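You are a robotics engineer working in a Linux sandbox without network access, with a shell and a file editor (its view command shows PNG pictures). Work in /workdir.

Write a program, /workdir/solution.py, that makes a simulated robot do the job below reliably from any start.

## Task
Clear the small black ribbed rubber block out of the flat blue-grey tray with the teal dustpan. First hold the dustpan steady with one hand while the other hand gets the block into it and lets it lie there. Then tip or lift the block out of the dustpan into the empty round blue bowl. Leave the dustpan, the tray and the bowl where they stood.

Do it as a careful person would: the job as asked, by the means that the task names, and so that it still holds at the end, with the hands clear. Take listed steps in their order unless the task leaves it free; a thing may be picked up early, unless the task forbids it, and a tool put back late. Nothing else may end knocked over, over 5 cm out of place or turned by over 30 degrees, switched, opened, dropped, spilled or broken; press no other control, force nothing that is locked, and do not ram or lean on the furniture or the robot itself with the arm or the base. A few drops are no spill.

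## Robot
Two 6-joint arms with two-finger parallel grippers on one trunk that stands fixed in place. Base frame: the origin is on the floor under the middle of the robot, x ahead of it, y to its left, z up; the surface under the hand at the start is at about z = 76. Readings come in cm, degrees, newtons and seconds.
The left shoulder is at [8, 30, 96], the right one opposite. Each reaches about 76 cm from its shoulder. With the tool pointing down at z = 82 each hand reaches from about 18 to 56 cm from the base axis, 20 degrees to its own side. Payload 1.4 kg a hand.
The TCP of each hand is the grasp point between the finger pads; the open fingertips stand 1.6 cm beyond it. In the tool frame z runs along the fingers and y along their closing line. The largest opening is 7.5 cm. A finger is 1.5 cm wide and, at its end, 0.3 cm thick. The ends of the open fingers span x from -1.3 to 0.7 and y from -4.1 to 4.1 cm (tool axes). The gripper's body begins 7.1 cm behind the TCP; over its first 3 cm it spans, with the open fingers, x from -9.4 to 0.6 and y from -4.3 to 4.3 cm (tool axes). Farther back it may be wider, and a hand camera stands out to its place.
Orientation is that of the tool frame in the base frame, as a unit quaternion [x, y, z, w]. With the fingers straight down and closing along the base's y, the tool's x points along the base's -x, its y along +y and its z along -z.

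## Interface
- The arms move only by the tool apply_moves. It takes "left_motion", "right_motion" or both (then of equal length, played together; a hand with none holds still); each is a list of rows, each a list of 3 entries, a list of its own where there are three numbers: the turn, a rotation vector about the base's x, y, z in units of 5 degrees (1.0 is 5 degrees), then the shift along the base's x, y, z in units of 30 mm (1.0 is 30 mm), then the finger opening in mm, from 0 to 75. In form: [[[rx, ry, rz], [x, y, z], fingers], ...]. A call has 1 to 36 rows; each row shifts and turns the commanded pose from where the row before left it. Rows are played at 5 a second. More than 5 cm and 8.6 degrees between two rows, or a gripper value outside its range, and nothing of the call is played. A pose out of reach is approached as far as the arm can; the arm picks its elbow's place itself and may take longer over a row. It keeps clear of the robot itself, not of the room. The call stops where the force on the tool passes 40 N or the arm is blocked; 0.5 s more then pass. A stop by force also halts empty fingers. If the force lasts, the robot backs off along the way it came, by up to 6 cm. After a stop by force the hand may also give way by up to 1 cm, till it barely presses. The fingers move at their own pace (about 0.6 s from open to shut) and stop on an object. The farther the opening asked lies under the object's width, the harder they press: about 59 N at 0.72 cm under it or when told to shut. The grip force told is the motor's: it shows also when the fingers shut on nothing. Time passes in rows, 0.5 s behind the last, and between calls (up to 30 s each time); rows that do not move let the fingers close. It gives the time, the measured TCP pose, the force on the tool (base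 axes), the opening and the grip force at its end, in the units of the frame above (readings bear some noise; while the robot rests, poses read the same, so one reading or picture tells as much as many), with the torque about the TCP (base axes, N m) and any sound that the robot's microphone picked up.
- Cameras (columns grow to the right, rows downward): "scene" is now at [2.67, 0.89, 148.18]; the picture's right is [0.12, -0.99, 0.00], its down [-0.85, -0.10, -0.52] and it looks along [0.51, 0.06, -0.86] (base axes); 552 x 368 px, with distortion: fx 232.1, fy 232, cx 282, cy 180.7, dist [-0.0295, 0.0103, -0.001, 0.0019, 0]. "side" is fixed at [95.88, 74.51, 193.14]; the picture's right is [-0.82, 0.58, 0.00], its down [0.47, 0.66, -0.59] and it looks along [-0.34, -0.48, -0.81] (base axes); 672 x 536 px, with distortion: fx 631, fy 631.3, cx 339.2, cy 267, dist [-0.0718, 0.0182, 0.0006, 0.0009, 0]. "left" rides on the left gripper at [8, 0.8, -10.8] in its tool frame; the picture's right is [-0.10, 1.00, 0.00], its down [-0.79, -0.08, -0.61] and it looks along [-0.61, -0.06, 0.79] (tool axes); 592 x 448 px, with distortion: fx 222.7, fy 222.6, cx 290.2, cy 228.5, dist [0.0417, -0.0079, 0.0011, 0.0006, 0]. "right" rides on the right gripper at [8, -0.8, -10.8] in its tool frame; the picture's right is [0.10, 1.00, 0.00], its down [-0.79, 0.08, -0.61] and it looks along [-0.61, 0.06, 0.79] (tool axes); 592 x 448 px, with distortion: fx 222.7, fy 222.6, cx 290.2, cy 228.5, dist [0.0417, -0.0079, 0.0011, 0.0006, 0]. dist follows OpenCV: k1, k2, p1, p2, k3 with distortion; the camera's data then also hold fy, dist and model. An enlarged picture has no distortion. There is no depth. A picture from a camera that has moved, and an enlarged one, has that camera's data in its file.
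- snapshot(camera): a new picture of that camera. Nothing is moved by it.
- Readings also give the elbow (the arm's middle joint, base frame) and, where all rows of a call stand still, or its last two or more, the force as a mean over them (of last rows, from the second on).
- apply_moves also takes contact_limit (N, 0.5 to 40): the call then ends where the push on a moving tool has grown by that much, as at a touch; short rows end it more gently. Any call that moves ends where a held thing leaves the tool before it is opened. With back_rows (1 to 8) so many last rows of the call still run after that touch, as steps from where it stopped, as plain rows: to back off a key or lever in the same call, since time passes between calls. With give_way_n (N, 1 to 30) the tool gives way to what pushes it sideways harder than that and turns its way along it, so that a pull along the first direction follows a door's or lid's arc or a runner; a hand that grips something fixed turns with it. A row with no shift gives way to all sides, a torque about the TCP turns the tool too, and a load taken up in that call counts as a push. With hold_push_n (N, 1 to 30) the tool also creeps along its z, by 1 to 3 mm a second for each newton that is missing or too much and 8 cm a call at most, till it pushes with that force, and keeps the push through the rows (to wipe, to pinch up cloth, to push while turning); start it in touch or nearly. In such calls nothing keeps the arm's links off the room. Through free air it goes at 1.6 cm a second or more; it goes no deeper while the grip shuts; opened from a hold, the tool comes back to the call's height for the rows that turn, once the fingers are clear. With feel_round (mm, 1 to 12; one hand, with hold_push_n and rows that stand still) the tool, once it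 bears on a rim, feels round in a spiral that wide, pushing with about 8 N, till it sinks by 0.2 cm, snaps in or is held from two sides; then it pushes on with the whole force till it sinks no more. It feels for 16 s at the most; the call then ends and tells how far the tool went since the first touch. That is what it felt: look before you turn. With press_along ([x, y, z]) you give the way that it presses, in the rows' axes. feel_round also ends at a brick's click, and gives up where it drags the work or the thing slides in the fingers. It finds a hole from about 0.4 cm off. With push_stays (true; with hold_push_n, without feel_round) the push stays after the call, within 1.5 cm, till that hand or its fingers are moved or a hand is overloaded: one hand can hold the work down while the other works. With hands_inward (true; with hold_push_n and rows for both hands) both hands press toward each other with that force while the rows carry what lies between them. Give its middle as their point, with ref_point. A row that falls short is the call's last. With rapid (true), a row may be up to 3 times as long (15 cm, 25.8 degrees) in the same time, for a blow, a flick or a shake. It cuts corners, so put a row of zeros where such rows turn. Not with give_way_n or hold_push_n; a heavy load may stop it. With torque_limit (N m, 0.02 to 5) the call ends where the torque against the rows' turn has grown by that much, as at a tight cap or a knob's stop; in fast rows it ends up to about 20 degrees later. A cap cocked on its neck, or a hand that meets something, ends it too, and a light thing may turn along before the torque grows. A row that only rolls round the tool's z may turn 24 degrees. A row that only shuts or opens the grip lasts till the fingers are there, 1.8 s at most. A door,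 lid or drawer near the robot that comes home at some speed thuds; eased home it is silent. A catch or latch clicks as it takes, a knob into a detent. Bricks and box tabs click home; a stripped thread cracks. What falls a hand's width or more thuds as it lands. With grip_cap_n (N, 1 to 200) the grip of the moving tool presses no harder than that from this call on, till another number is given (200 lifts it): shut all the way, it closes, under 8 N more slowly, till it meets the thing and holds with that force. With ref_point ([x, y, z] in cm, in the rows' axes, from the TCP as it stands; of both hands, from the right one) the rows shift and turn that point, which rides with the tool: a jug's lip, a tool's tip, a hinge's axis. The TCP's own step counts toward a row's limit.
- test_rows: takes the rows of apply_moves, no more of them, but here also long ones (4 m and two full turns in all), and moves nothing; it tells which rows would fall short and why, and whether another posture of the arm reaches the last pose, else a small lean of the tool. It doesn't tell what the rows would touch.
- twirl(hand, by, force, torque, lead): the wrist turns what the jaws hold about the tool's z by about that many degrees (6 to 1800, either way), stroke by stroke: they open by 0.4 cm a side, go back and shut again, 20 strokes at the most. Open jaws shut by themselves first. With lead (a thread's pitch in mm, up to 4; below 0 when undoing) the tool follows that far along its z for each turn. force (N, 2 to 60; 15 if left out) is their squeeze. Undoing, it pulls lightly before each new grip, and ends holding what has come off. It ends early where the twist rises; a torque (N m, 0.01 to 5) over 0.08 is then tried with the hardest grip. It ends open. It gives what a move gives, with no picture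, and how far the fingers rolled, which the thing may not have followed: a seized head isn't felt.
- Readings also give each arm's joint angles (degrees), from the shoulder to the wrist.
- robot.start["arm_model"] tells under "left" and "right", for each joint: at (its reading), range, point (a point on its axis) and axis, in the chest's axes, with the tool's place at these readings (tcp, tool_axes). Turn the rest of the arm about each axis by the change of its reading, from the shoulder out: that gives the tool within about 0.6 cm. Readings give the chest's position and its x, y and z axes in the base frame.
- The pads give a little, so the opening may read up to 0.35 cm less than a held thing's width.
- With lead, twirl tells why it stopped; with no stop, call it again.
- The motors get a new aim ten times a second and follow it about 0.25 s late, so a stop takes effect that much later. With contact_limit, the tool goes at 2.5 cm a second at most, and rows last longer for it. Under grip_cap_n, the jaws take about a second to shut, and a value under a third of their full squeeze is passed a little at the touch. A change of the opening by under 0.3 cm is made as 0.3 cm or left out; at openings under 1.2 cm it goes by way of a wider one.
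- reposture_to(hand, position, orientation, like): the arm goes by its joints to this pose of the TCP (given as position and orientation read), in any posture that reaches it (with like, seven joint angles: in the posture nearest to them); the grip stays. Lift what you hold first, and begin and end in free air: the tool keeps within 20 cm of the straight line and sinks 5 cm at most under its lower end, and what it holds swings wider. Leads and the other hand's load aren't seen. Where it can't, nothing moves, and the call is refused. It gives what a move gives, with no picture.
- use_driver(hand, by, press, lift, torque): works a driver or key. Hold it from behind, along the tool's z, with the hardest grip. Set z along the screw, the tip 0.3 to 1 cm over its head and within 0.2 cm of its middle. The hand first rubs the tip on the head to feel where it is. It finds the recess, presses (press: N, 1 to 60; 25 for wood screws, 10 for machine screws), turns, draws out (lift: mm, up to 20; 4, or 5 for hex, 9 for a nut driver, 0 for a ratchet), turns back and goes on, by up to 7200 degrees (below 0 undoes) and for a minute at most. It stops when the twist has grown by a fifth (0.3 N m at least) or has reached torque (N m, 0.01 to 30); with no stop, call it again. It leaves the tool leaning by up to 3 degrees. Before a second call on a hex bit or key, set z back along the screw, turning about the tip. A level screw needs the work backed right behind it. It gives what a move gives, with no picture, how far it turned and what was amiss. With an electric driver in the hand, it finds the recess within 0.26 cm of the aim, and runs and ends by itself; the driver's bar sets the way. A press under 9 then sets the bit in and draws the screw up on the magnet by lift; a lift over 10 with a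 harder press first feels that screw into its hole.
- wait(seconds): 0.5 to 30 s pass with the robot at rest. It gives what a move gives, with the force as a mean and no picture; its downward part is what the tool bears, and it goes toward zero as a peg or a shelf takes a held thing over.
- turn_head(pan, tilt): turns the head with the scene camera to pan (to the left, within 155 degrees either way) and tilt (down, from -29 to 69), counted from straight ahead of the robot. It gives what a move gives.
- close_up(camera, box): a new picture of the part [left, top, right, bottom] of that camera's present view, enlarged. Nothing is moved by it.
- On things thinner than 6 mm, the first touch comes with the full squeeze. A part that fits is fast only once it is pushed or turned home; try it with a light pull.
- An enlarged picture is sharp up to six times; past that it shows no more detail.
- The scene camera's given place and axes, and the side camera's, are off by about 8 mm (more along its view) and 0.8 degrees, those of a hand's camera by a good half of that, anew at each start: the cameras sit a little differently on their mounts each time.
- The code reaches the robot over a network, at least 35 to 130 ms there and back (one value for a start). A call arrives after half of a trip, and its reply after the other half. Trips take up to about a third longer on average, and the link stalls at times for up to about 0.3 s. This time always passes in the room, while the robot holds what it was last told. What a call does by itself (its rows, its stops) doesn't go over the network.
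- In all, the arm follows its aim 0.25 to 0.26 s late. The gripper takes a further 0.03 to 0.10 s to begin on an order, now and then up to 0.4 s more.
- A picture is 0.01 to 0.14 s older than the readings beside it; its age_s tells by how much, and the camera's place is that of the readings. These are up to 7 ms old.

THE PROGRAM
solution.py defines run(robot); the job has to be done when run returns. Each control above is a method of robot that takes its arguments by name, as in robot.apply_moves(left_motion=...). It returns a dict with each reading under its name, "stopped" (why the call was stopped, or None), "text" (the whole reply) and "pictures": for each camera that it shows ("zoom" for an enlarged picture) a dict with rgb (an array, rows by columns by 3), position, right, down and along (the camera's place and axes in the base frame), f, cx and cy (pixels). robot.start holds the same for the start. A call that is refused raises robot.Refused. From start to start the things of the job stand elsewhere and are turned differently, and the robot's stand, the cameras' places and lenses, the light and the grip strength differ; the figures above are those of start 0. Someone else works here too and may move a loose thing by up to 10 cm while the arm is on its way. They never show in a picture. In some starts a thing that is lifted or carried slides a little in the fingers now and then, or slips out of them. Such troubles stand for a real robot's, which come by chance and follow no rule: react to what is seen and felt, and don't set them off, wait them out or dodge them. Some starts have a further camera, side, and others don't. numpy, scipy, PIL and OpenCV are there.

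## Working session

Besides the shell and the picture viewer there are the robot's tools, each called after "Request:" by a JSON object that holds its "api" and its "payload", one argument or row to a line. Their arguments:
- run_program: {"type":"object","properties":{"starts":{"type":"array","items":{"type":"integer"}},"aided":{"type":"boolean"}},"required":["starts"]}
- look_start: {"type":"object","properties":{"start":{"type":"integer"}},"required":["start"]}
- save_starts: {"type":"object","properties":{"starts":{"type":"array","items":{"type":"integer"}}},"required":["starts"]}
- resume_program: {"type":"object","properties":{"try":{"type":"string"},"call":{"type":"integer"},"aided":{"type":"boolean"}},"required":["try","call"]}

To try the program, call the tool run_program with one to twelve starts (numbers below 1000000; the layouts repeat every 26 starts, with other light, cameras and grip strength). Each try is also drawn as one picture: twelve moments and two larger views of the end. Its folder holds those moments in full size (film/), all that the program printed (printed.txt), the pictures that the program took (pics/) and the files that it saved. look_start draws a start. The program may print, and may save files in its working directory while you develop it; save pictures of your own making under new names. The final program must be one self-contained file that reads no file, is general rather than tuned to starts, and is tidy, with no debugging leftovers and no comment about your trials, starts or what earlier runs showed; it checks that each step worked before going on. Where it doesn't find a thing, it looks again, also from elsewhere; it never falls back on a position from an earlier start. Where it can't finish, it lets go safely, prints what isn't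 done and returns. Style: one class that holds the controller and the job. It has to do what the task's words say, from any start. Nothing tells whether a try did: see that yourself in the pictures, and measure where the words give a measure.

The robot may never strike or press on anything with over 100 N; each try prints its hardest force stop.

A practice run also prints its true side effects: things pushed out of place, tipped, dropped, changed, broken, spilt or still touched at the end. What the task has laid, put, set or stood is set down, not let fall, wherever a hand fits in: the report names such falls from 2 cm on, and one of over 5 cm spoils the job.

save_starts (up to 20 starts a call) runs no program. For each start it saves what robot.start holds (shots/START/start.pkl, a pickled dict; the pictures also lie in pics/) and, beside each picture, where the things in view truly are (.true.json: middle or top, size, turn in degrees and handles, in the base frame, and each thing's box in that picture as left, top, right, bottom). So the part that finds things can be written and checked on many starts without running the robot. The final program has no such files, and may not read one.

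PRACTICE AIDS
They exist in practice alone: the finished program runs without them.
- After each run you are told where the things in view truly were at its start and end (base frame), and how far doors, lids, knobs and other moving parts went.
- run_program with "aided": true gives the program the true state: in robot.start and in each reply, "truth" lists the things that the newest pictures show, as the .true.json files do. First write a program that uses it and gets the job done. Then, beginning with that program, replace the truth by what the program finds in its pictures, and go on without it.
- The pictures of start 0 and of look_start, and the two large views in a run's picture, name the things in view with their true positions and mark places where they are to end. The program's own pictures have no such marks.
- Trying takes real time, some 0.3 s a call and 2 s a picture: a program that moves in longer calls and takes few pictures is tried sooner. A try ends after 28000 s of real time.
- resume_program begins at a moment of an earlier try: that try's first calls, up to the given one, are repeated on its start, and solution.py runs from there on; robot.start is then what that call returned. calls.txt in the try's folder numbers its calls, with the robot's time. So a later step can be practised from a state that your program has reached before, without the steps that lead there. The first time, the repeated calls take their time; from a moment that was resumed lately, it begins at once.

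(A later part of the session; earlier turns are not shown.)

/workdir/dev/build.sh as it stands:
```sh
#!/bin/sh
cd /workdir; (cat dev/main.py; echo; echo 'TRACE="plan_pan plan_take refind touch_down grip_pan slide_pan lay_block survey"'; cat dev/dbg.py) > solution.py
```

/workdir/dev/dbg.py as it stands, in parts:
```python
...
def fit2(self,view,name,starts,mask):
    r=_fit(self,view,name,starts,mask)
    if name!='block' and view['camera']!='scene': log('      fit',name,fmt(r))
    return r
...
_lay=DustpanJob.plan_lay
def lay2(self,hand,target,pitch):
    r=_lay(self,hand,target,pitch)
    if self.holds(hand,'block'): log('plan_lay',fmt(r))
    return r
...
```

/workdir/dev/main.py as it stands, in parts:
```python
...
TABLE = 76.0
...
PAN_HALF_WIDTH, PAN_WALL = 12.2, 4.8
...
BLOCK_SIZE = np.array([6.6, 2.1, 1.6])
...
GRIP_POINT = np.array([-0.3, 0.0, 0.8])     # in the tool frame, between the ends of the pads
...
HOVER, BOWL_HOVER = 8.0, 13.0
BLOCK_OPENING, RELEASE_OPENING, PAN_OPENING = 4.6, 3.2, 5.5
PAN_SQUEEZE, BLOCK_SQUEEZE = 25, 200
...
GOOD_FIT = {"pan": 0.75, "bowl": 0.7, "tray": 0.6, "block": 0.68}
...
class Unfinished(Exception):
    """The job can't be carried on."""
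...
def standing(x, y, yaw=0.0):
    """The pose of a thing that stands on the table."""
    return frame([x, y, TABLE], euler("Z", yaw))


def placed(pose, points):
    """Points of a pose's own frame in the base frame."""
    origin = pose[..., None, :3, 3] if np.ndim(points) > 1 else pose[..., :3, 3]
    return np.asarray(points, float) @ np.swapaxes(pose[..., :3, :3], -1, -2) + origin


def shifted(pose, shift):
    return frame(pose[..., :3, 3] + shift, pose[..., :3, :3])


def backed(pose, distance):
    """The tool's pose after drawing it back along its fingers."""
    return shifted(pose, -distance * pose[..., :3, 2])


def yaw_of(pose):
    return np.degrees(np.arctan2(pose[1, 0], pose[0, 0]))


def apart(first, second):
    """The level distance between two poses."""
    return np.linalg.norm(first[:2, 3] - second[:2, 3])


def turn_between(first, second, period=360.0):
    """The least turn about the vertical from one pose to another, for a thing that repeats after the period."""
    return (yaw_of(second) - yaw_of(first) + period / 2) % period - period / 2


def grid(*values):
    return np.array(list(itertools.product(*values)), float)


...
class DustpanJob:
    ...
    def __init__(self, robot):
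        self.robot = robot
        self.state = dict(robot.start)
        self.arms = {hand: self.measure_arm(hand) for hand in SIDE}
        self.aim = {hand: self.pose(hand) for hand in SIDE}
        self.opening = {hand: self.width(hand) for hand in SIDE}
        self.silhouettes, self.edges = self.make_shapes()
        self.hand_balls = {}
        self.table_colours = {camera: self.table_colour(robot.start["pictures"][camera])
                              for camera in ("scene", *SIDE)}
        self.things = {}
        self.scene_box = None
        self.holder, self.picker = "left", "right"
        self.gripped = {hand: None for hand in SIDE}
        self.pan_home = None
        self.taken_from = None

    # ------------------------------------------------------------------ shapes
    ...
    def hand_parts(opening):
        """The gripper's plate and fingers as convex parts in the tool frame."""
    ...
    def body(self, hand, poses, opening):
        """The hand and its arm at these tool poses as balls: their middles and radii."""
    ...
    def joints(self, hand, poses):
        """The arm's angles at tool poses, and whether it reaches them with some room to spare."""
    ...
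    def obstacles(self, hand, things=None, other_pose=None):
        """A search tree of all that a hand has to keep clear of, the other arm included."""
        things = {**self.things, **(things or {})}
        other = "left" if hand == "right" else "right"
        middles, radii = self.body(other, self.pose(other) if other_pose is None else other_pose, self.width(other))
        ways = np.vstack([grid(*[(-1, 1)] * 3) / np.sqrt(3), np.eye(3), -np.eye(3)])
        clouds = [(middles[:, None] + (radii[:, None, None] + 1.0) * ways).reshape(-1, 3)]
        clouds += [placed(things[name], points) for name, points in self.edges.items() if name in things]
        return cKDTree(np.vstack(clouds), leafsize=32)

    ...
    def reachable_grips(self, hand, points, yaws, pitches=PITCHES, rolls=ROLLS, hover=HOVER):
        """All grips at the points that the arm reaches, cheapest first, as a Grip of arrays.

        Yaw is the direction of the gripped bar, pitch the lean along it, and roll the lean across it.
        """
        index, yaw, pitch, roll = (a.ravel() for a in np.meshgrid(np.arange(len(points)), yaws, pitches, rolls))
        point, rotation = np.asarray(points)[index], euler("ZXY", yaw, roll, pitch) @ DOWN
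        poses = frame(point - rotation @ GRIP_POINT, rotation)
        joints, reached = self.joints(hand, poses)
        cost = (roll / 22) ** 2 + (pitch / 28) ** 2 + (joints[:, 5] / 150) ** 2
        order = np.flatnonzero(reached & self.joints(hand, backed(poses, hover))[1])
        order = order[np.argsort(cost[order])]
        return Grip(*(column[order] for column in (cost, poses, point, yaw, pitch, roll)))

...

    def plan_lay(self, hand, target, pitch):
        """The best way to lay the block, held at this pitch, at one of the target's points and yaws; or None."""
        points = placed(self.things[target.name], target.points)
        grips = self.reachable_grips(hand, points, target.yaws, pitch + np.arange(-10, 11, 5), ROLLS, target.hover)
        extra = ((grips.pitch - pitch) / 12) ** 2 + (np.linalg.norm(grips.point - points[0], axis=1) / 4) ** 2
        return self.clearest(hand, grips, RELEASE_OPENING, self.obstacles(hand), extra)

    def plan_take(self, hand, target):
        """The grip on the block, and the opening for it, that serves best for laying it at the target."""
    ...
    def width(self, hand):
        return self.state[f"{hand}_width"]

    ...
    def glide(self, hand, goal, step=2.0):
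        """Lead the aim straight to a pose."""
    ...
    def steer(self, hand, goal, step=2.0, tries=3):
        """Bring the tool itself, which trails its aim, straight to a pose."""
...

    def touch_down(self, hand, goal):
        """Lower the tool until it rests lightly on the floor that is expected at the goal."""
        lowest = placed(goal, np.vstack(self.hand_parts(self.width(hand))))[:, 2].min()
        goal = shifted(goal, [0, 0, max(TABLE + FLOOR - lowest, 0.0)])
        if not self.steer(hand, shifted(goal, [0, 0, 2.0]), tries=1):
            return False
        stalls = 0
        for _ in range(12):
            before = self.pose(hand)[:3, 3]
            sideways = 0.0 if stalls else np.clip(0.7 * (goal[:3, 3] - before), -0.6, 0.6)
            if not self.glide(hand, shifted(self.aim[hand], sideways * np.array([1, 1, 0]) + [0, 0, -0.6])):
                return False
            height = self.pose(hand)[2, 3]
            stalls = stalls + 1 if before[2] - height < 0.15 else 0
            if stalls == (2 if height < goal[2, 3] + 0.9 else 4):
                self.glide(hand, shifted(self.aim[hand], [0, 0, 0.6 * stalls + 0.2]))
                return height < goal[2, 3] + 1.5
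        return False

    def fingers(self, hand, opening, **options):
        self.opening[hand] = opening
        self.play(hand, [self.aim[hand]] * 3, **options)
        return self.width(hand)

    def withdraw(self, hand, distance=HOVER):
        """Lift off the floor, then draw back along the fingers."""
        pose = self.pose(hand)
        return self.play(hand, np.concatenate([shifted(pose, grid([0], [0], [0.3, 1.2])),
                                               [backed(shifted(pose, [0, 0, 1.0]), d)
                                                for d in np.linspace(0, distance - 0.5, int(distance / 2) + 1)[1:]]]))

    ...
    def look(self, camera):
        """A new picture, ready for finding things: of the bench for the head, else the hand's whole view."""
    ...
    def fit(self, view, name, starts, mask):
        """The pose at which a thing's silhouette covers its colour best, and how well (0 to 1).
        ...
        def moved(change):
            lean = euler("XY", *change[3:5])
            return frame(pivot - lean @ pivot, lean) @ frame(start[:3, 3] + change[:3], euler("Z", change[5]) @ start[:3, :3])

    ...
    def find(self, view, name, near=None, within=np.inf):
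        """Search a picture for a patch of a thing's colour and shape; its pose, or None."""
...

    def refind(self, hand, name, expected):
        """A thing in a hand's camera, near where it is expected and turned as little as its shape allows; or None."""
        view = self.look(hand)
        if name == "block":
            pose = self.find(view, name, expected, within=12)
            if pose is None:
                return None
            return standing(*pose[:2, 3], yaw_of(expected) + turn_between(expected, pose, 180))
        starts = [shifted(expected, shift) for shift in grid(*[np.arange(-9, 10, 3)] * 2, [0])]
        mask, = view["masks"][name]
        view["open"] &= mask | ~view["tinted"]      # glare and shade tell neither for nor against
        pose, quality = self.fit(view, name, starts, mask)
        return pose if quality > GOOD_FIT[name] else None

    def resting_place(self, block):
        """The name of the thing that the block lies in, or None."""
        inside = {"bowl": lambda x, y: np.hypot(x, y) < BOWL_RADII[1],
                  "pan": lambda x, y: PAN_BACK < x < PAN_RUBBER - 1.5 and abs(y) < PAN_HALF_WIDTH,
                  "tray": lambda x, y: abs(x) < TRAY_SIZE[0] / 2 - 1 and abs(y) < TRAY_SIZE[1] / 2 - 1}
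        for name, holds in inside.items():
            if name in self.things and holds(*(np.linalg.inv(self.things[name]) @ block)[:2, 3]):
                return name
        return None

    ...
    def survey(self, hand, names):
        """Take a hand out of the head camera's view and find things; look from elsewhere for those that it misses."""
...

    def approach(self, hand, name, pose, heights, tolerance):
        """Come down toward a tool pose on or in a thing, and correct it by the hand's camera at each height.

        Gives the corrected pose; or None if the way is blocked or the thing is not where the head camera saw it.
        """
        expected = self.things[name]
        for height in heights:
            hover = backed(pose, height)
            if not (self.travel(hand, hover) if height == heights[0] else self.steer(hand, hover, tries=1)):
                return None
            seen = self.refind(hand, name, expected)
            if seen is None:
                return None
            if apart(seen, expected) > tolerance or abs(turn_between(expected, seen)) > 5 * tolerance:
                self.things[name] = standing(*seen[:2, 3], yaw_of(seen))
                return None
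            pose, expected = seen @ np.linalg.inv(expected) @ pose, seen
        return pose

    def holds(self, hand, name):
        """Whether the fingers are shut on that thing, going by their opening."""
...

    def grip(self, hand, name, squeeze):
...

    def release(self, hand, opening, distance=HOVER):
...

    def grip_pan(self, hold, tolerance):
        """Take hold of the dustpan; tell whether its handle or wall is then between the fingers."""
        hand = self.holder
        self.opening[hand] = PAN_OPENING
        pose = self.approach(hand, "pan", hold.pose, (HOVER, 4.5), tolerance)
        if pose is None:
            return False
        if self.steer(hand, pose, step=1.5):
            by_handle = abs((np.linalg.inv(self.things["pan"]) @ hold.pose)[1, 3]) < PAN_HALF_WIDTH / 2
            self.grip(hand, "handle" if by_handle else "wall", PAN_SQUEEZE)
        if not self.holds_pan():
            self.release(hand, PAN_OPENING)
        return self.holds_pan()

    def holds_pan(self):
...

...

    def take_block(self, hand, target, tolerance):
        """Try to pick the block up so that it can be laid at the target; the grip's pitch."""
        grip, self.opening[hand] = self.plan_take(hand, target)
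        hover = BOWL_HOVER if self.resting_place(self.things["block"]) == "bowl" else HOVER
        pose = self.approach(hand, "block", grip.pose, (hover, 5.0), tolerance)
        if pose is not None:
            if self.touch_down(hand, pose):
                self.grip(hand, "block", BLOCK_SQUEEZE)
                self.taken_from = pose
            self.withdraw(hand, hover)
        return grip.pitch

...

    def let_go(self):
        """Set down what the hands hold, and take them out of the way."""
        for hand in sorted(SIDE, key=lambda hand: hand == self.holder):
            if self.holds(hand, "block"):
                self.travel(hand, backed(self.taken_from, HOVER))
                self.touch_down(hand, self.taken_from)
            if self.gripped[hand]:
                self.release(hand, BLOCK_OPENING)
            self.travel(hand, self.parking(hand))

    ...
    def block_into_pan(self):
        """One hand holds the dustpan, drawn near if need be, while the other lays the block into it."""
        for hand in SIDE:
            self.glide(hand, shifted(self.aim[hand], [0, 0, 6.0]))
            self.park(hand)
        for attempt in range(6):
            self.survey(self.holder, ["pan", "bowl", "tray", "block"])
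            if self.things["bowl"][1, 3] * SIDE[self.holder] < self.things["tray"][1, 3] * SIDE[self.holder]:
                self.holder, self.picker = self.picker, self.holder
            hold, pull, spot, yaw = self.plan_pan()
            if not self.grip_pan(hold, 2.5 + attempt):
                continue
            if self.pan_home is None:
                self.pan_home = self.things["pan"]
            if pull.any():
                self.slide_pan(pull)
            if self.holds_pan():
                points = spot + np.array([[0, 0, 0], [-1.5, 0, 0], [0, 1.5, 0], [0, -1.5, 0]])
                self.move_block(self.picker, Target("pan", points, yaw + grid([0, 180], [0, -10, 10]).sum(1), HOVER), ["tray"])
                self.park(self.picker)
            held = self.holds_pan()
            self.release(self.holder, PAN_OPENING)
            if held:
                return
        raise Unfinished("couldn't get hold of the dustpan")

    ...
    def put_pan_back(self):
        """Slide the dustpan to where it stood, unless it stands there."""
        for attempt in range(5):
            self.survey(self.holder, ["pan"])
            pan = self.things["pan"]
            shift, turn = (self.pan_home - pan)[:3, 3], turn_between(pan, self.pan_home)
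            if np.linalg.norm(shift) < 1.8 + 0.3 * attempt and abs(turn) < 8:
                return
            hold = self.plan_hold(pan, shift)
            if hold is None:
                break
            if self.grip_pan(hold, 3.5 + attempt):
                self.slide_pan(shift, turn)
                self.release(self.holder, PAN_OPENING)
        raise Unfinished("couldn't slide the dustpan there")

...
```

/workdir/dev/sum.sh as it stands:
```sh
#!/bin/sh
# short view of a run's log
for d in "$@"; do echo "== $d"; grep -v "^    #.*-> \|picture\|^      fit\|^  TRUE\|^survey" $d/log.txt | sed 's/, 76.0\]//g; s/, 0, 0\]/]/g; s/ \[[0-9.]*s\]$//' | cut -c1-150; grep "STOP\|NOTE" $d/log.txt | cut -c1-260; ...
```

View /tmp/o.png

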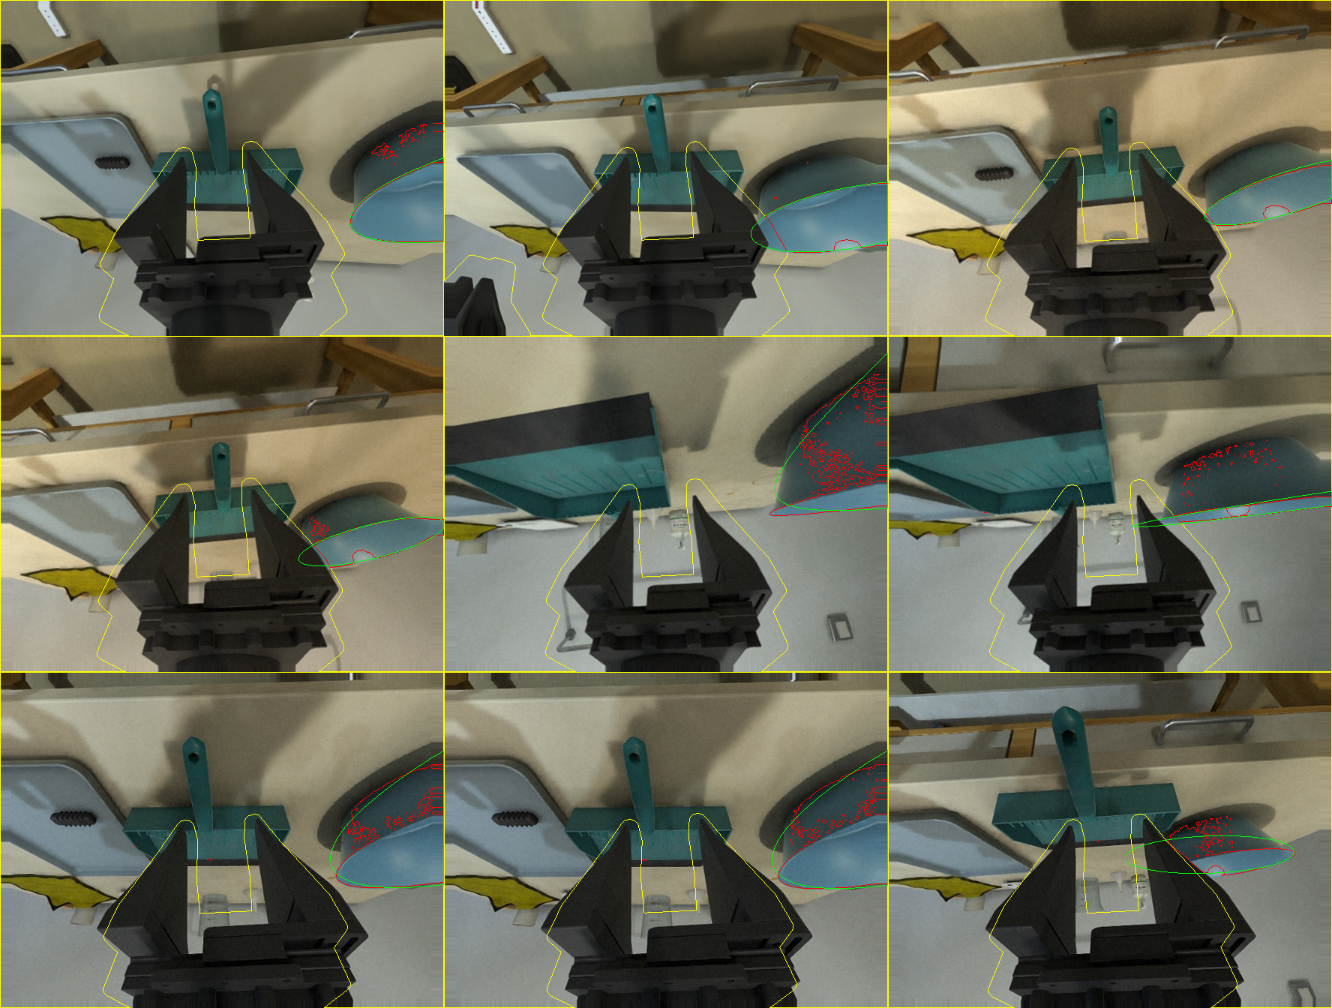

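```bash
cd /workdir && cp dev/main.py dev/main_v1.py && python - <<'E'
import re
s=open('dev/main.py').read()
def rep(a,b,n=1):
    global s
    assert s.count(a)==n,(a,s.count(a))
    s=s.replace(a,b)

rep('''def grid(*values):''','''def alike(first, second, tolerance):
    """Whether two poses of a thing agree: within the tolerance, and five degrees for each cm of it."""
    return apart(first, second) < tolerance and abs(turn_between(first, second)) < 5 * tolerance


def grid(*values):''')
rep('''        self.things = {}
        self.scene_box = None''','''        self.things = {}
        self.sightings = {}
        self.scene_box = None''')
rep('''        self.pan_home = None
        self.taken_from = None
''','''        self.pan_grip = None
        self.pan_home = None
        self.taken_from = None
''')
# obstacles
rep('''        middles, radii = self.body(other, self.pose(other) if other_pose is None else other_pose, self.width(other))
        ways = np.vstack([grid(*[(-1, 1)] * 3) / np.sqrt(3), np.eye(3), -np.eye(3)])
        clouds = [(middles[:, None] + (radii[:, None, None] + 1.0) * ways).reshape(-1, 3)]
''','''        poses = [self.pose(other) if other_pose is None else other_pose]
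        if other == self.holder and self.holds_pan():
            poses.append(things["pan"] @ self.pan_grip)
        middles, radii = self.body(other, np.array(poses), self.width(other))
        ways = np.vstack([grid(*[(-1, 1)] * 3) / np.sqrt(3), np.eye(3), -np.eye(3)])
        clouds = [(middles[..., None, :] + (radii[:, None, None] + 1.0) * ways).reshape(-1, 3)]
''')
rep('''        cost = (roll / 22) ** 2 + (pitch / 28) ** 2 + (joints[:, 5] / 150) ** 2
''','''        twist = joints[:, 5] - self.joints(hand, self.aim[hand])[0][5]
        cost = (roll / 22) ** 2 + (pitch / 28) ** 2 + (twist / 150) ** 2
''')
rep('''    def plan_lay(self, hand, target, pitch):
        """The best way to lay the block, held at this pitch, at one of the target's points and yaws; or None."""''','''    def plan_lay(self, hand, target, pitch, roll=0.0):
        """The best way to lay the block, taken with these leans, at one of the target's points and yaws; or None."""''')
rep('''        extra = ((grips.pitch - pitch) / 12) ** 2 + (np.linalg.norm(grips.point - points[0], axis=1) / 4) ** 2
''','''        extra = (((grips.pitch - pitch) / 12) ** 2 + ((grips.roll - roll) / 30) ** 2
                 + (np.linalg.norm(grips.point - points[0], axis=1) / 4) ** 2)
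''')
# touch_down
a=s.index('    def touch_down('); b=s.index('    def fingers(')
s=s[:a]+'''    def touch_down(self, hand, goal):
        """Lower the tool until it rests lightly on the floor that is expected under the block at the goal."""
        floor = placed(goal, GRIP_POINT)[2] - BLOCK_SIZE[2] / 2
        lowest = placed(goal, np.vstack(self.hand_parts(self.width(hand))))[:, 2].min()
        goal = shifted(goal, [0, 0, max(floor - lowest, 0.0)])
        if not self.steer(hand, shifted(goal, [0, 0, 2.5]), tries=1):
            return False
        stalls = 0
        for _ in range(14):
            before = self.pose(hand)[:3, 3]
            error = (goal[:3, 3] - before) * [1, 1, 0]
            sideways = np.clip(0.7 * error, -0.6, 0.6) * (not stalls and np.linalg.norm(error) > 0.3)
            if not self.glide(hand, shifted(self.aim[hand], sideways + [0, 0, -0.6])):
                return False
            height = self.pose(hand)[2, 3]
            lag = height - self.aim[hand][2, 3]
            stalls = stalls + 1 if before[2] - height < 0.2 else 0
            if stalls >= 2 and lag > 2.0:
                self.glide(hand, shifted(self.aim[hand], [0, 0, lag - 0.9]))
                return height < goal[2, 3] + 2.5
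        return False

'''+s[b:]
# refind
a=s.index('    def refind('); b=s.index('    def resting_place(')
s=s[:a]+'''    def refit(self, view, name, expected):
        """The pose of the dustpan, the bowl or the tray near where it is expected; or None."""
        starts = [shifted(expected, shift) for shift in grid(*[np.arange(-9, 10, 3)] * 2, [0])]
        mask, = view["masks"][name]
        if name != "tray":
            view = dict(view, open=view["open"] & (mask | ~view["tinted"]))     # leaves out glare and shade
        pose, quality = self.fit(view, name, starts, mask)
        return pose if quality > GOOD_FIT[name] else None

    def refind(self, hand, name, expected):
        """A thing in a hand's camera, near where it is expected and turned as little as its shape allows; or None.

        The block is too small to show its height, so that is taken from what it lies in.
        """
        view = self.look(hand)
        if name != "block":
            return self.refit(view, name, expected)
        place, height = self.resting_place(expected), expected[2, 3]
        seen = place and self.refit(view, place, self.things[place])
        if seen is not None:
            height = (seen @ np.linalg.inv(self.things[place]) @ standing(*expected[:2, 3]))[2, 3]
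        rise = np.array([0, 0, np.clip(height - TABLE, -1.8, 1.8)])
        pose = self.find(dict(view, position=view["position"] - rise), name, expected, within=12)
        if pose is None:
            return None
        return shifted(standing(*pose[:2, 3], yaw_of(expected) + turn_between(expected, pose, 180)), rise)

    def unmoved(self, names):
        """Whether things stand where they stood, as far as the head camera sees them past the arms."""
        view = self.look("scene")
        seen = {name: self.refit(view, name, self.things[name]) for name in names}
        return all(pose is None or apart(pose, self.things[name]) < 2.5 for name, pose in seen.items())

'''+s[b:]
# approach
rep('''    def approach(self, hand, name, pose, heights, tolerance):''','''    def approach(self, hand, name, pose, heights):''')
rep('''        Gives the corrected pose; or None if the way is blocked or the thing is not where the head camera saw it.
''','''        Gives the corrected pose; or None if the way is blocked or the thing may have been moved. A thing that
        the hand sees twice at the same place has not: then it is the hand's reading that is off.
''')
rep('''            if apart(seen, expected) > tolerance or abs(turn_between(expected, seen)) > 5 * tolerance:
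                self.things[name] = standing(*seen[:2, 3], yaw_of(seen))
                return None
''','''            earlier, self.sightings[hand, name] = self.sightings.get((hand, name), expected), seen
            if not (alike(seen, expected, 3.0) or alike(seen, earlier, 2.0)):
                return None
''')
rep('''    def grip_pan(self, hold, tolerance):''','''    def grip_pan(self, hold):''')
rep('''(HOVER, 4.5), tolerance)''','''(HOVER, 4.5))''')
rep('''            by_handle = abs((np.linalg.inv(self.things["pan"]) @ hold.pose)[1, 3]) < PAN_HALF_WIDTH / 2
            self.grip(hand, "handle" if by_handle else "wall", PAN_SQUEEZE)
''','''            self.pan_grip = np.linalg.inv(self.things["pan"]) @ hold.pose
            self.grip(hand, "handle" if abs(self.pan_grip[1, 3]) < PAN_HALF_WIDTH / 2 else "wall", PAN_SQUEEZE)
''')
a=s.index('    def take_block('); b=s.index('    def let_go(')
s=s[:a]+'''    def take_block(self, hand, target):
        """Try to pick the block up so that it can be laid at the target."""
        grip, self.opening[hand] = self.plan_take(hand, target)
        hover = BOWL_HOVER if self.resting_place(self.things["block"]) == "bowl" else HOVER
        pose = self.approach(hand, "block", grip.pose, (hover, 5.0))
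        if pose is not None:
            if self.touch_down(hand, pose):
                self.grip(hand, "block", BLOCK_SQUEEZE)
                self.block_grip = grip._replace(pose=pose)
            self.withdraw(hand, hover)

    def lay_block(self, hand, target):
        """Carry the held block to the target and set it down; tell whether the hand's camera then sees it lie there."""
        lay = self.plan_lay(hand, target, self.block_grip.pitch, self.block_grip.roll)
        if lay is None:
            raise Unfinished("there is no room to lay the block down")
        pose = self.approach(hand, target.name, lay.pose, (target.hover,))
        if pose is None or not self.holds(hand, "block"):
            return False
        if not (self.steer(hand, backed(pose, 6.0), tries=1) and self.touch_down(hand, pose) and self.holds(hand, "block")):
            self.withdraw(hand, target.hover)
            return False
        self.release(hand, RELEASE_OPENING, target.hover)
        expected = standing(*placed(pose, GRIP_POINT)[:2], lay.yaw)
        seen = self.refind(hand, "block", expected)
        return seen is not None and apart(seen, expected) < 5.0

    def move_block(self, hand, target, surroundings):
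        """Lay the block into the target, taking it up anew whenever it is missed or lost."""
        for _ in range(9):
            if not self.holds(hand, "block"):
                self.take_block(hand, target)
            carried = self.holds(hand, "block")
            if carried and self.lay_block(hand, target):
                return
            if self.holds(hand, "block"):
                self.survey(hand, surroundings)
                continue
            laid = self.gripped[hand] is None and carried
            self.gripped[hand] = None
            self.survey(hand, surroundings + ["block"])
            if laid and self.resting_place(self.things["block"]) == target.name:
                return
        raise Unfinished("the block was missed or lost too often")

'''+s[b:]
rep('''        self.taken_from = None
''','''        self.block_grip = None
''')
rep('''backed(self.taken_from, HOVER))
                self.touch_down(hand, self.taken_from)''','''backed(self.block_grip.pose, HOVER))
                self.touch_down(hand, self.block_grip.pose)''')
rep('''            if not self.grip_pan(hold, 2.5 + attempt):
                continue
''','''            if not self.grip_pan(hold):
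                continue
            self.unmoved(["bowl", "tray"])
''')
rep('''if self.grip_pan(hold, 3.5 + attempt):
''','''if self.grip_pan(hold):
                self.unmoved(["bowl", "tray"])
''')
open('dev/main.py','w').write(s)
d=open('dev/dbg.py').read()
d=d.replace("def lay2(self,hand,target,pitch):\n    r=_lay(self,hand,target,pitch)","def lay2(self,hand,*a):\n    r=_lay(self,hand,*a)").replace("if name!='block' and view['camera']!='scene': log","if name!='block' and len(starts)==49: log")
open('dev/dbg.py','w').write(d)
E
sed -i 's/lay_block survey/lay_block survey unmoved/' dev/build.sh; sh dev/build.sh; python -c "import ast;ast.parse(open('solution.py').read())"
```

```text
(no output)
```

Request:
{"api": "run_program", "payload": {
  "starts": [6,11,14,17],
  "aided": true
}}

```text
start 6: the program ran to its end; ended at 136 s after 100 calls; force stops 0; side effects: none; picture: runs/013_start6/film.png
truly, at the start (base frame, cm): dustpan middle [57.2, -8.0, 79.2], turned 0.0 degrees; rubber grip middle [54.0, -30.0, 77.2], turned -90.0 degrees; dustpan top [61.0, -8.0, 76.5], turned 0.0 degrees; blue wash bowl middle [51.4, 26.0, 80.6], turned 108.0 degrees; grey tray middle [60.0, -34.0, 77.1], turned -90.0 degrees; left bench drawer middle [59.8, 18.0, 63.3], slid to 0.0 (shut 0.0, open 31.0); right bench drawer middle [59.8, -44.0, 63.3], slid to 0.0 (shut 0.0, open 31.0)
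truly, at the end (base frame, cm): dustpan middle [57.0, -8.6, 79.2], turned 1.0 degrees; rubber grip middle [49.8, 29.2, 77.2], turned 133.0 degrees; dustpan top [60.8, -8.6, 76.5], turned 1.0 degrees; blue wash bowl middle [51.7, 25.9, 80.6], turned 107.0 degrees; grey tray middle [60.4, -34.1, 77.1], turned -90.0 degrees
truly, parts that move: left bench drawer slides from 0 (shut) to 310 (open) mm: 0 at the start, 0 to 0 on the way, 0 at the end; right bench drawer slides from 0 (shut) to 310 (open) mm: 0 at the start, 0 to 0 on the way, 0 at the end; kitchen scale tare button slides from 0 (shut) to 2 (open) mm: -0 at the start, -0 to -0 on the way, -0 at the end

start 11: the program ran to its end; ended at 145 s after 108 calls; force stops 0; side effects: none; picture: runs/013_start11/film.png
truly, at the start (base frame, cm): dustpan middle [57.4, -2.3, 79.2], turned 8.0 degrees; rubber grip middle [49.0, -30.0, 77.2], turned -90.0 degrees; dustpan top [61.1, -1.8, 76.5], turned 8.0 degrees; blue wash bowl middle [52.7, 28.7, 80.6], turned 8.0 degrees; grey tray middle [55.0, -34.0, 77.1], turned -90.0 degrees; left bench drawer middle [54.8, 18.0, 63.3], slid to 0.0 (shut 0.0, open 31.0); right bench drawer middle [54.8, -44.0, 63.3], slid to 0.0 (shut 0.0, open 31.0); sponge middle [75.0, 48.0, 77.6]
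truly, at the end (base frame, cm): dustpan middle [57.0, -2.6, 79.2], turned 9.0 degrees; rubber grip middle [51.5, 29.1, 77.2], turned 153.0 degrees; dustpan top [60.7, -2.1, 76.5], turned 9.0 degrees; blue wash bowl middle [53.9, 28.4, 80.6], turned 9.0 degrees; grey tray middle [55.9, -34.1, 77.1], turned -90.0 degrees; right bench drawer middle [54.8, -44.0, 63.3], slid to 0.0 (shut 0.0, open 31.0)
truly, parts that move: left bench drawer slides from 0 (shut) to 310 (open) mm: 0 at the start, 0 to 0 on the way, 0 at the end; right bench drawer slides from 0 (shut) to 310 (open) mm: 0 at the start, 0 to 0 on the way, 0 at the end; kitchen scale tare button slides from 0 (shut) to 2 (open) mm: -0 at the start, -0 to -0 on the way, -0 at the end

start 14: the program ran to its end; ended at 145 s after 105 calls; force stops 0; side effects: none; picture: runs/013_start14/film.png
truly, at the start (base frame, cm): dustpan middle [52.2, -8.0, 79.2], turned 0.0 degrees; rubber grip middle [49.0, -30.0, 77.2], turned -90.0 degrees; dustpan top [56.0, -8.0, 76.5], turned 0.0 degrees; blue wash bowl middle [62.2, 26.2, 80.6], turned 81.0 degrees; grey tray middle [55.0, -34.0, 77.1], turned -90.0 degrees; left bench drawer middle [54.8, 18.0, 63.3], slid to 0.0 (shut 0.0, open 31.0); right bench drawer middle [54.8, -44.0, 63.3], slid to 0.0 (shut 0.0, open 31.0); sponge middle [75.0, 48.0, 77.6]
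truly, at the end (base frame, cm): dustpan middle [52.4, -9.4, 79.2], turned 0.0 degrees; rubber grip middle [58.3, 27.6, 77.2], turned 164.0 degrees; dustpan top [56.2, -9.4, 76.5], turned 0.0 degrees; blue wash bowl middle [62.5, 26.2, 80.6], turned 81.0 degrees; grey tray middle [55.5, -34.1, 77.1], turned -90.0 degrees; right bench drawer middle [54.8, -44.0, 63.3], slid to 0.0 (shut 0.0, open 31.0)
truly, parts that move: left bench drawer slides from 0 (shut) to 310 (open) mm: 0 at the start, 0 to 0 on the way, 0 at the end; right bench drawer slides from 0 (shut) to 310 (open) mm: 0 at the start, 0 to 0 on the way, 0 at the end; kitchen scale tare button slides from 0 (shut) to 2 (open) mm: -0 at the start, -0 to -0 on the way, -0 at the end

start 17: the program ran to its end; ended at 224 s after 132 calls; force stops 0; side effects: none; picture: runs/013_start17/film.png
truly, at the start (base frame, cm): dustpan middle [47.2, -3.0, 79.2], turned 0.0 degrees; rubber grip middle [44.0, -25.0, 77.2], turned -90.0 degrees; dustpan top [51.0, -3.0, 76.5], turned 0.0 degrees; blue wash bowl middle [50.6, 25.0, 80.6], turned 177.0 degrees; grey tray middle [50.0, -29.0, 77.1], turned -90.0 degrees; left bench drawer middle [49.8, 23.0, 63.3], slid to 0.0 (shut 0.0, open 31.0); right bench drawer middle [49.8, -39.0, 63.3], slid to 0.0 (shut 0.0, open 31.0); sponge middle [70.0, 53.0, 77.6]
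truly, at the end (base frame, cm): dustpan middle [47.3, -3.4, 79.2], turned 1.0 degrees; rubber grip middle [54.3, -10.1, 77.2], turned -58.0 degrees; dustpan top [51.1, -3.4, 76.5], turned 1.0 degrees; blue wash bowl middle [56.5, 20.2, 80.6], turned 177.0 degrees; grey tray middle [50.9, -29.0, 77.1], turned -90.0 degrees; right bench drawer middle [49.8, -39.0, 63.3], slid to 0.0 (shut 0.0, open 31.0); left bench drawer middle [49.8, 23.0, 63.3], slid to 0.0 (shut 0.0, open 31.0)
truly, parts that move: left bench drawer slides from 0 (shut) to 310 (open) mm: 0 at the start, 0 to 0 on the way, 0 at the end; right bench drawer slides from 0 (shut) to 310 (open) mm: 0 at the start, 0 to 0 on the way, 0 at the end; kitchen scale tare button slides from 0 (shut) to 2 (open) mm: -0 at the start, -0 to -0 on the way, -0 at the end
Not done: getting the block from the dustpan into the bowl: the block was missed or lost too often.
```

```bash
cd /workdir; sh dev/sum.sh runs/013_start17; grep "TRUE bowl\|TRUE pan\|TRUE tray" runs/013_start17/log.txt
```

```text
== runs/013_start17
  things {'pan': '[45.8, -1.6@[0]', 'bowl': '[49.0, 25.7@[116]', 'tray': '[43.7, -31.6@[73]', 'block': '[42.2, -23.0@[89]'}
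plan_pan() = (G(c3.1 [33.7, -1.7, 80.8] y0 p-10 r8) [0.0, 0.0, 0.0] [6.0, -5.0, 1.3] 120)
refind(left pan [45.8, -1.6@[0]) = [47.0, -3.2, 76.2]@[2]
refind(left pan [47.0, -3.2, 76.2]@[2]) = [47.1, -3.1, 76.3]@[3, 0, -1]
grip_pan(G(c3.1 [33.7, -1.7, 80.8] y0 p-10 r8)) = True
unmoved((bowl tray)) = False
plan_take(right (pan . [120.0, 110.0, 130.0, 300.0, 290.0, 310.0] 8.00)) = (G(c5.1 [42.2, -23.0, 77.3] y269 p10 r0) 4.60)
refind(right block [42.2, -23.0@[89]) = [44.4, -24.2, 77.8]@[91]
refind(right block [44.4, -24.2, 77.8]@[91]) = [44.8, -24.2, 77.8]@[83]
touch_down(right [44.8, -24.0, 79.9]@[83, -10, 180]) = True
plan_lay G(c4.0 [51.8, -8.1, 77.3] y300 p15 r8)
refind(right pan [45.8, -1.6@[0]) = [48.0, -2.5, 76.2]@[-2]
touch_down(right [53.6, -9.1, 78.3]@[120, -15, 172]) = True
refind(right block [53.8, -9.2@[-60]) = [54.8, -9.7, 76.2]@[-59]
lay_block(right (pan . [120.0, 110.0, 130.0, 300.0, 290.0, 310.0] 8.00)) = True
  things {'pan': '[45.8, -2.0@[1]', 'bowl': '[54.6, 21.0@[103]', 'block': '[52.5, -8.5@[124]'}
plan_take(left (bowl . . 13.00)) = (G(c4.4 [52.5, -8.5, 77.3] y304 p-30 r4) 4.60)
refind(left block [52.5, -8.5@[124]) = [54.0, -10.7, 76.3]@[124]
refind(left block [54.0, -10.7, 76.3]@[124]) = [53.6, -10.5, 76.4]@[123]
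touch_down(left [53.2, -10.0, 78.3]@[121, 30, 175]) = False
  things {'pan': '[45.9, -2.0@[1]', 'bowl': '[54.6, 21.0@[104]', 'block': '[52.6, -8.6@[122]'}
plan_take(left (bowl . . 13.00)) = (G(c4.2 [52.6, -8.6, 77.3] y302 p-30 r4) 4.60)
refind(left block [52.6, -8.6@[122]) = [53.9, -10.8, 76.3]@[123]
refind(left block [53.9, -10.8, 76.3]@[123]) = [53.7, -10.5, 76.4]@[123]
touch_down(left [53.3, -10.0, 78.3]@[121, 30, 175]) = False
  things {'pan': '[45.9, -2.0@[1]', 'bowl': '[54.5, 21.0@[103]', 'block': '[52.6, -8.6@[120]'}
plan_take(left (bowl . . 13.00)) = (G(c4.0 [52.6, -8.6, 77.3] y300 p-30 r4) 4.60)
refind(left block [52.6, -8.6@[120]) = [53.9, -10.8, 76.3]@[122]
refind(left block [53.9, -10.8, 76.3]@[122]) = [53.7, -10.5, 76.4]@[123]
touch_down(left [53.3, -9.9, 78.2]@[121, 30, 175]) = False
  things {'pan': '[45.8, -2.0@[1]', 'bowl': '[54.6, 21.0@[103]', 'block': '[52.5, -8.5@[125]'}
plan_take(left (bowl . . 13.00)) = (G(c4.6 [52.5, -8.5, 77.3] y305 p-30 r4) 4.60)
refind(left block [52.5, -8.5@[125]) = [54.0, -10.9, 76.2]@[123]
refind(left block [54.0, -10.9, 76.2]@[123]) = [53.7, -10.6, 76.4]@[123]
touch_down(left [53.3, -10.0, 78.2]@[121, 30, 175]) = False
  things {'pan': '[45.9, -2.0@[1]', 'bowl': '[54.6, 21.0@[103]', 'block': '[52.6, -8.6@[123]'}
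plan_take(left (bowl . . 13.00)) = (G(c4.3 [52.6, -8.6, 77.3] y303 p-30 r4) 4.60)
refind(left block [52.6, -8.6@[123]) = [53.9, -10.7, 76.3]@[123]
refind(left block [53.9, -10.7, 76.3]@[123]) = [53.7, -10.5, 76.4]@[123]
touch_down(left [53.3, -10.0, 78.3]@[121, 30, 175]) = False
  things {'pan': '[45.8, -2.0@[1]', 'bowl': '[54.6, 21.0@[103]', 'block': '[52.6, -8.6@[122]'}
plan_take(left (bowl . . 13.00)) = (G(c4.2 [52.6, -8.6, 77.3] y302 p-30 r4) 4.60)
refind(left block [52.6, -8.6@[122]) = [53.9, -10.8, 76.3]@[123]
refind(left block [53.9, -10.8, 76.3]@[123]) = [53.7, -10.4, 76.4]@[124]
touch_down(left [53.3, -9.9, 78.3]@[121, 30, 175]) = False
  things {'pan': '[45.9, -2.0@[1]', 'bowl': '[54.6, 21.0@[103]', 'block': '[52.6, -8.6@[122]'}
plan_take(left (bowl . . 13.00)) = (G(c4.2 [52.6, -8.6, 77.3] y302 p-30 r4) 4.60)
refind(left block [52.6, -8.6@[122]) = [54.0, -10.8, 76.3]@[123]
refind(left block [54.0, -10.8, 76.3]@[123]) = [53.7, -10.5, 76.4]@[123]
touch_down(left [53.3, -10.0, 78.3]@[121, 30, 175]) = False
  things {'pan': '[45.8, -2.0@[1]', 'bowl': '[54.5, 21.0@[103]', 'block': '[52.5, -8.5@[126]'}
plan_take(left (bowl . . 13.00)) = (G(c4.8 [52.5, -8.5, 77.3] y306 p-30 r4) 4.60)
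refind(left block [52.5, -8.5@[126]) = [53.9, -10.8, 76.4]@[124]
refind(left block [53.9, -10.8, 76.4]@[124]) = [53.6, -10.6, 76.4]@[123]
touch_down(left [53.2, -10.0, 78.3]@[121, 30, 175]) = False
  things {'pan': '[45.8, -2.0@[1]', 'bowl': '[54.6, 21.0@[103]', 'block': '[52.6, -8.6@[122]'}
plan_take(left (bowl . . 13.00)) = (G(c4.2 [52.6, -8.6, 77.3] y302 p-30 r4) 4.60)
refind(left block [52.6, -8.6@[122]) = [53.9, -10.8, 76.3]@[123]
refind(left block [53.9, -10.8, 76.3]@[123]) = [53.6, -10.5, 76.4]@[123]
touch_down(left [53.2, -10.0, 78.3]@[121, 30, 175]) = False
  things {'pan': '[45.8, -2.0@[1]', 'bowl': '[54.6, 21.0@[104]', 'block': '[52.6, -8.6@[123]'}
  things {'pan': '[45.9, -2.0@[1]'}
    #61 t80.0 l n2 d[1.0, -1.4, -1.4]  -> [53.06, -9.61, 81.47] off[-0.0, 0.4, 0.8] F[-5.1, 4.3, 1.9] w4.6/0.2  NOTE left hand out of reach, approached as far as the arm can=row 2 (row 2: the arm is stretched; short by 0.5 cm and 0.0 degrees)
    #69 t96.7 l n2 d[1.2, -1.4, -1.4]  -> [52.65, -9.14, 81.42] off[-0.7, 0.8, 0.1] F[-4.8, 4.4, 0.6] w4.6/0.0  NOTE left hand out of reach, approached as far as the arm can=row 2 (row 2: the arm is stretched; short by 1.0 cm and 0.0 degrees)
    #78 t114.1 l n1 d[0.2, -0.3, -0.6]  -> [53.02, -9.63, 80.86] off[-0.5, 0.2, 0.7] F[0.0, 0.4, 0.4] w4.6/0.0  NOTE left hand out of reach, approached as far as the arm can=row 1 (row 1: the arm is stretched; short by 0.8 cm and 0.0 degrees)
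    #86 t130.9 l n2 d[1.0, -1.2, -1.6]  -> [52.83, -9.57, 81.11] off[-0.3, 0.5, 0.4] F[-3.8, 3.3, 0.4] w4.6/0.0  NOTE left hand out of reach, approached as far as the arm can=row 2 (row 2: the arm is stretched; short by 0.6 cm and 0.0 degrees)
    #94 t147.7 l n2 d[1.2, -1.6, -1.4]  -> [52.77, -9.46, 81.0] off[-0.5, 0.5, 0.1] F[-4.5, 5.2, 0.7] w4.6/0.1  NOTE left hand out of reach, approached as far as the arm can=row 2 (row 2: the arm is stretched; short by 0.7 cm and 0.0 degrees)
    #102 t164.6 l n2 d[1.3, -1.3, -1.4]  -> [52.95, -9.52, 80.81] off[-0.2, 0.1, 0.1] F[-3.0, 3.0, 0.5] w4.6/0.0  NOTE left hand out of reach, approached as far as the arm can=row 2 (row 2: the arm is stretched; short by 0.3 cm and 0.0 degrees)
    #110 t181.2 l n2 d[1.2, -1.2, -1.3]  -> [52.92, -9.46, 80.66] off[-0.2, 0.1, -0.0] F[-1.5, 1.5, -0.5] w4.6/0.0  NOTE left hand out of reach, approached as far as the arm can=row 2 (row 2: the arm is stretched; short by 0.3 cm and 0.0 degrees)
    #118 t198.1 l n2 d[1.3, -1.5, -1.4]  -> [52.85, -9.64, 81.03] off[-0.1, 0.3, 0.4] F[-1.7, -0.3, -0.7] w4.6/0.0  NOTE left hand out of reach, approached as far as the arm can=row 2 (row 2: the arm is stretched; short by 0.4 cm and 0.0 degrees)
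    #126 t215.0 l n2 d[0.9, -1.2, -1.4]  -> [53.01, -9.62, 81.15] off[-0.2, 0.0, 0.5] F[-7.2, 7.0, 0.6] w4.6/0.0  NOTE left hand out of reach, approached as far as the arm can=row 2 (row 2: the arm is stretched; short by 0.3 cm and 0.0 degrees)
Not done: getting the block from the dustpan into the bowl: the block was missed or lost too often.
  TRUE pan [47.2, -3.0, 79.2] 0.0 0 [76.0, 82.4]
  TRUE bowl [50.6, 25.0, 80.6] 177.0 0 [76.0, 85.3]
  TRUE tray [50.0, -29.0, 77.1] -90.0 0 [76.0, 78.2]
  TRUE bowl [56.5, 20.2, 80.6] 177.0 0 [76.0, 85.3]
  TRUE pan [47.2, -3.3, 79.2] 1.0 0 [76.0, 82.4]
  TRUE tray [50.9, -29.0, 77.1] -90.0 0 [76.0, 78.2]
```

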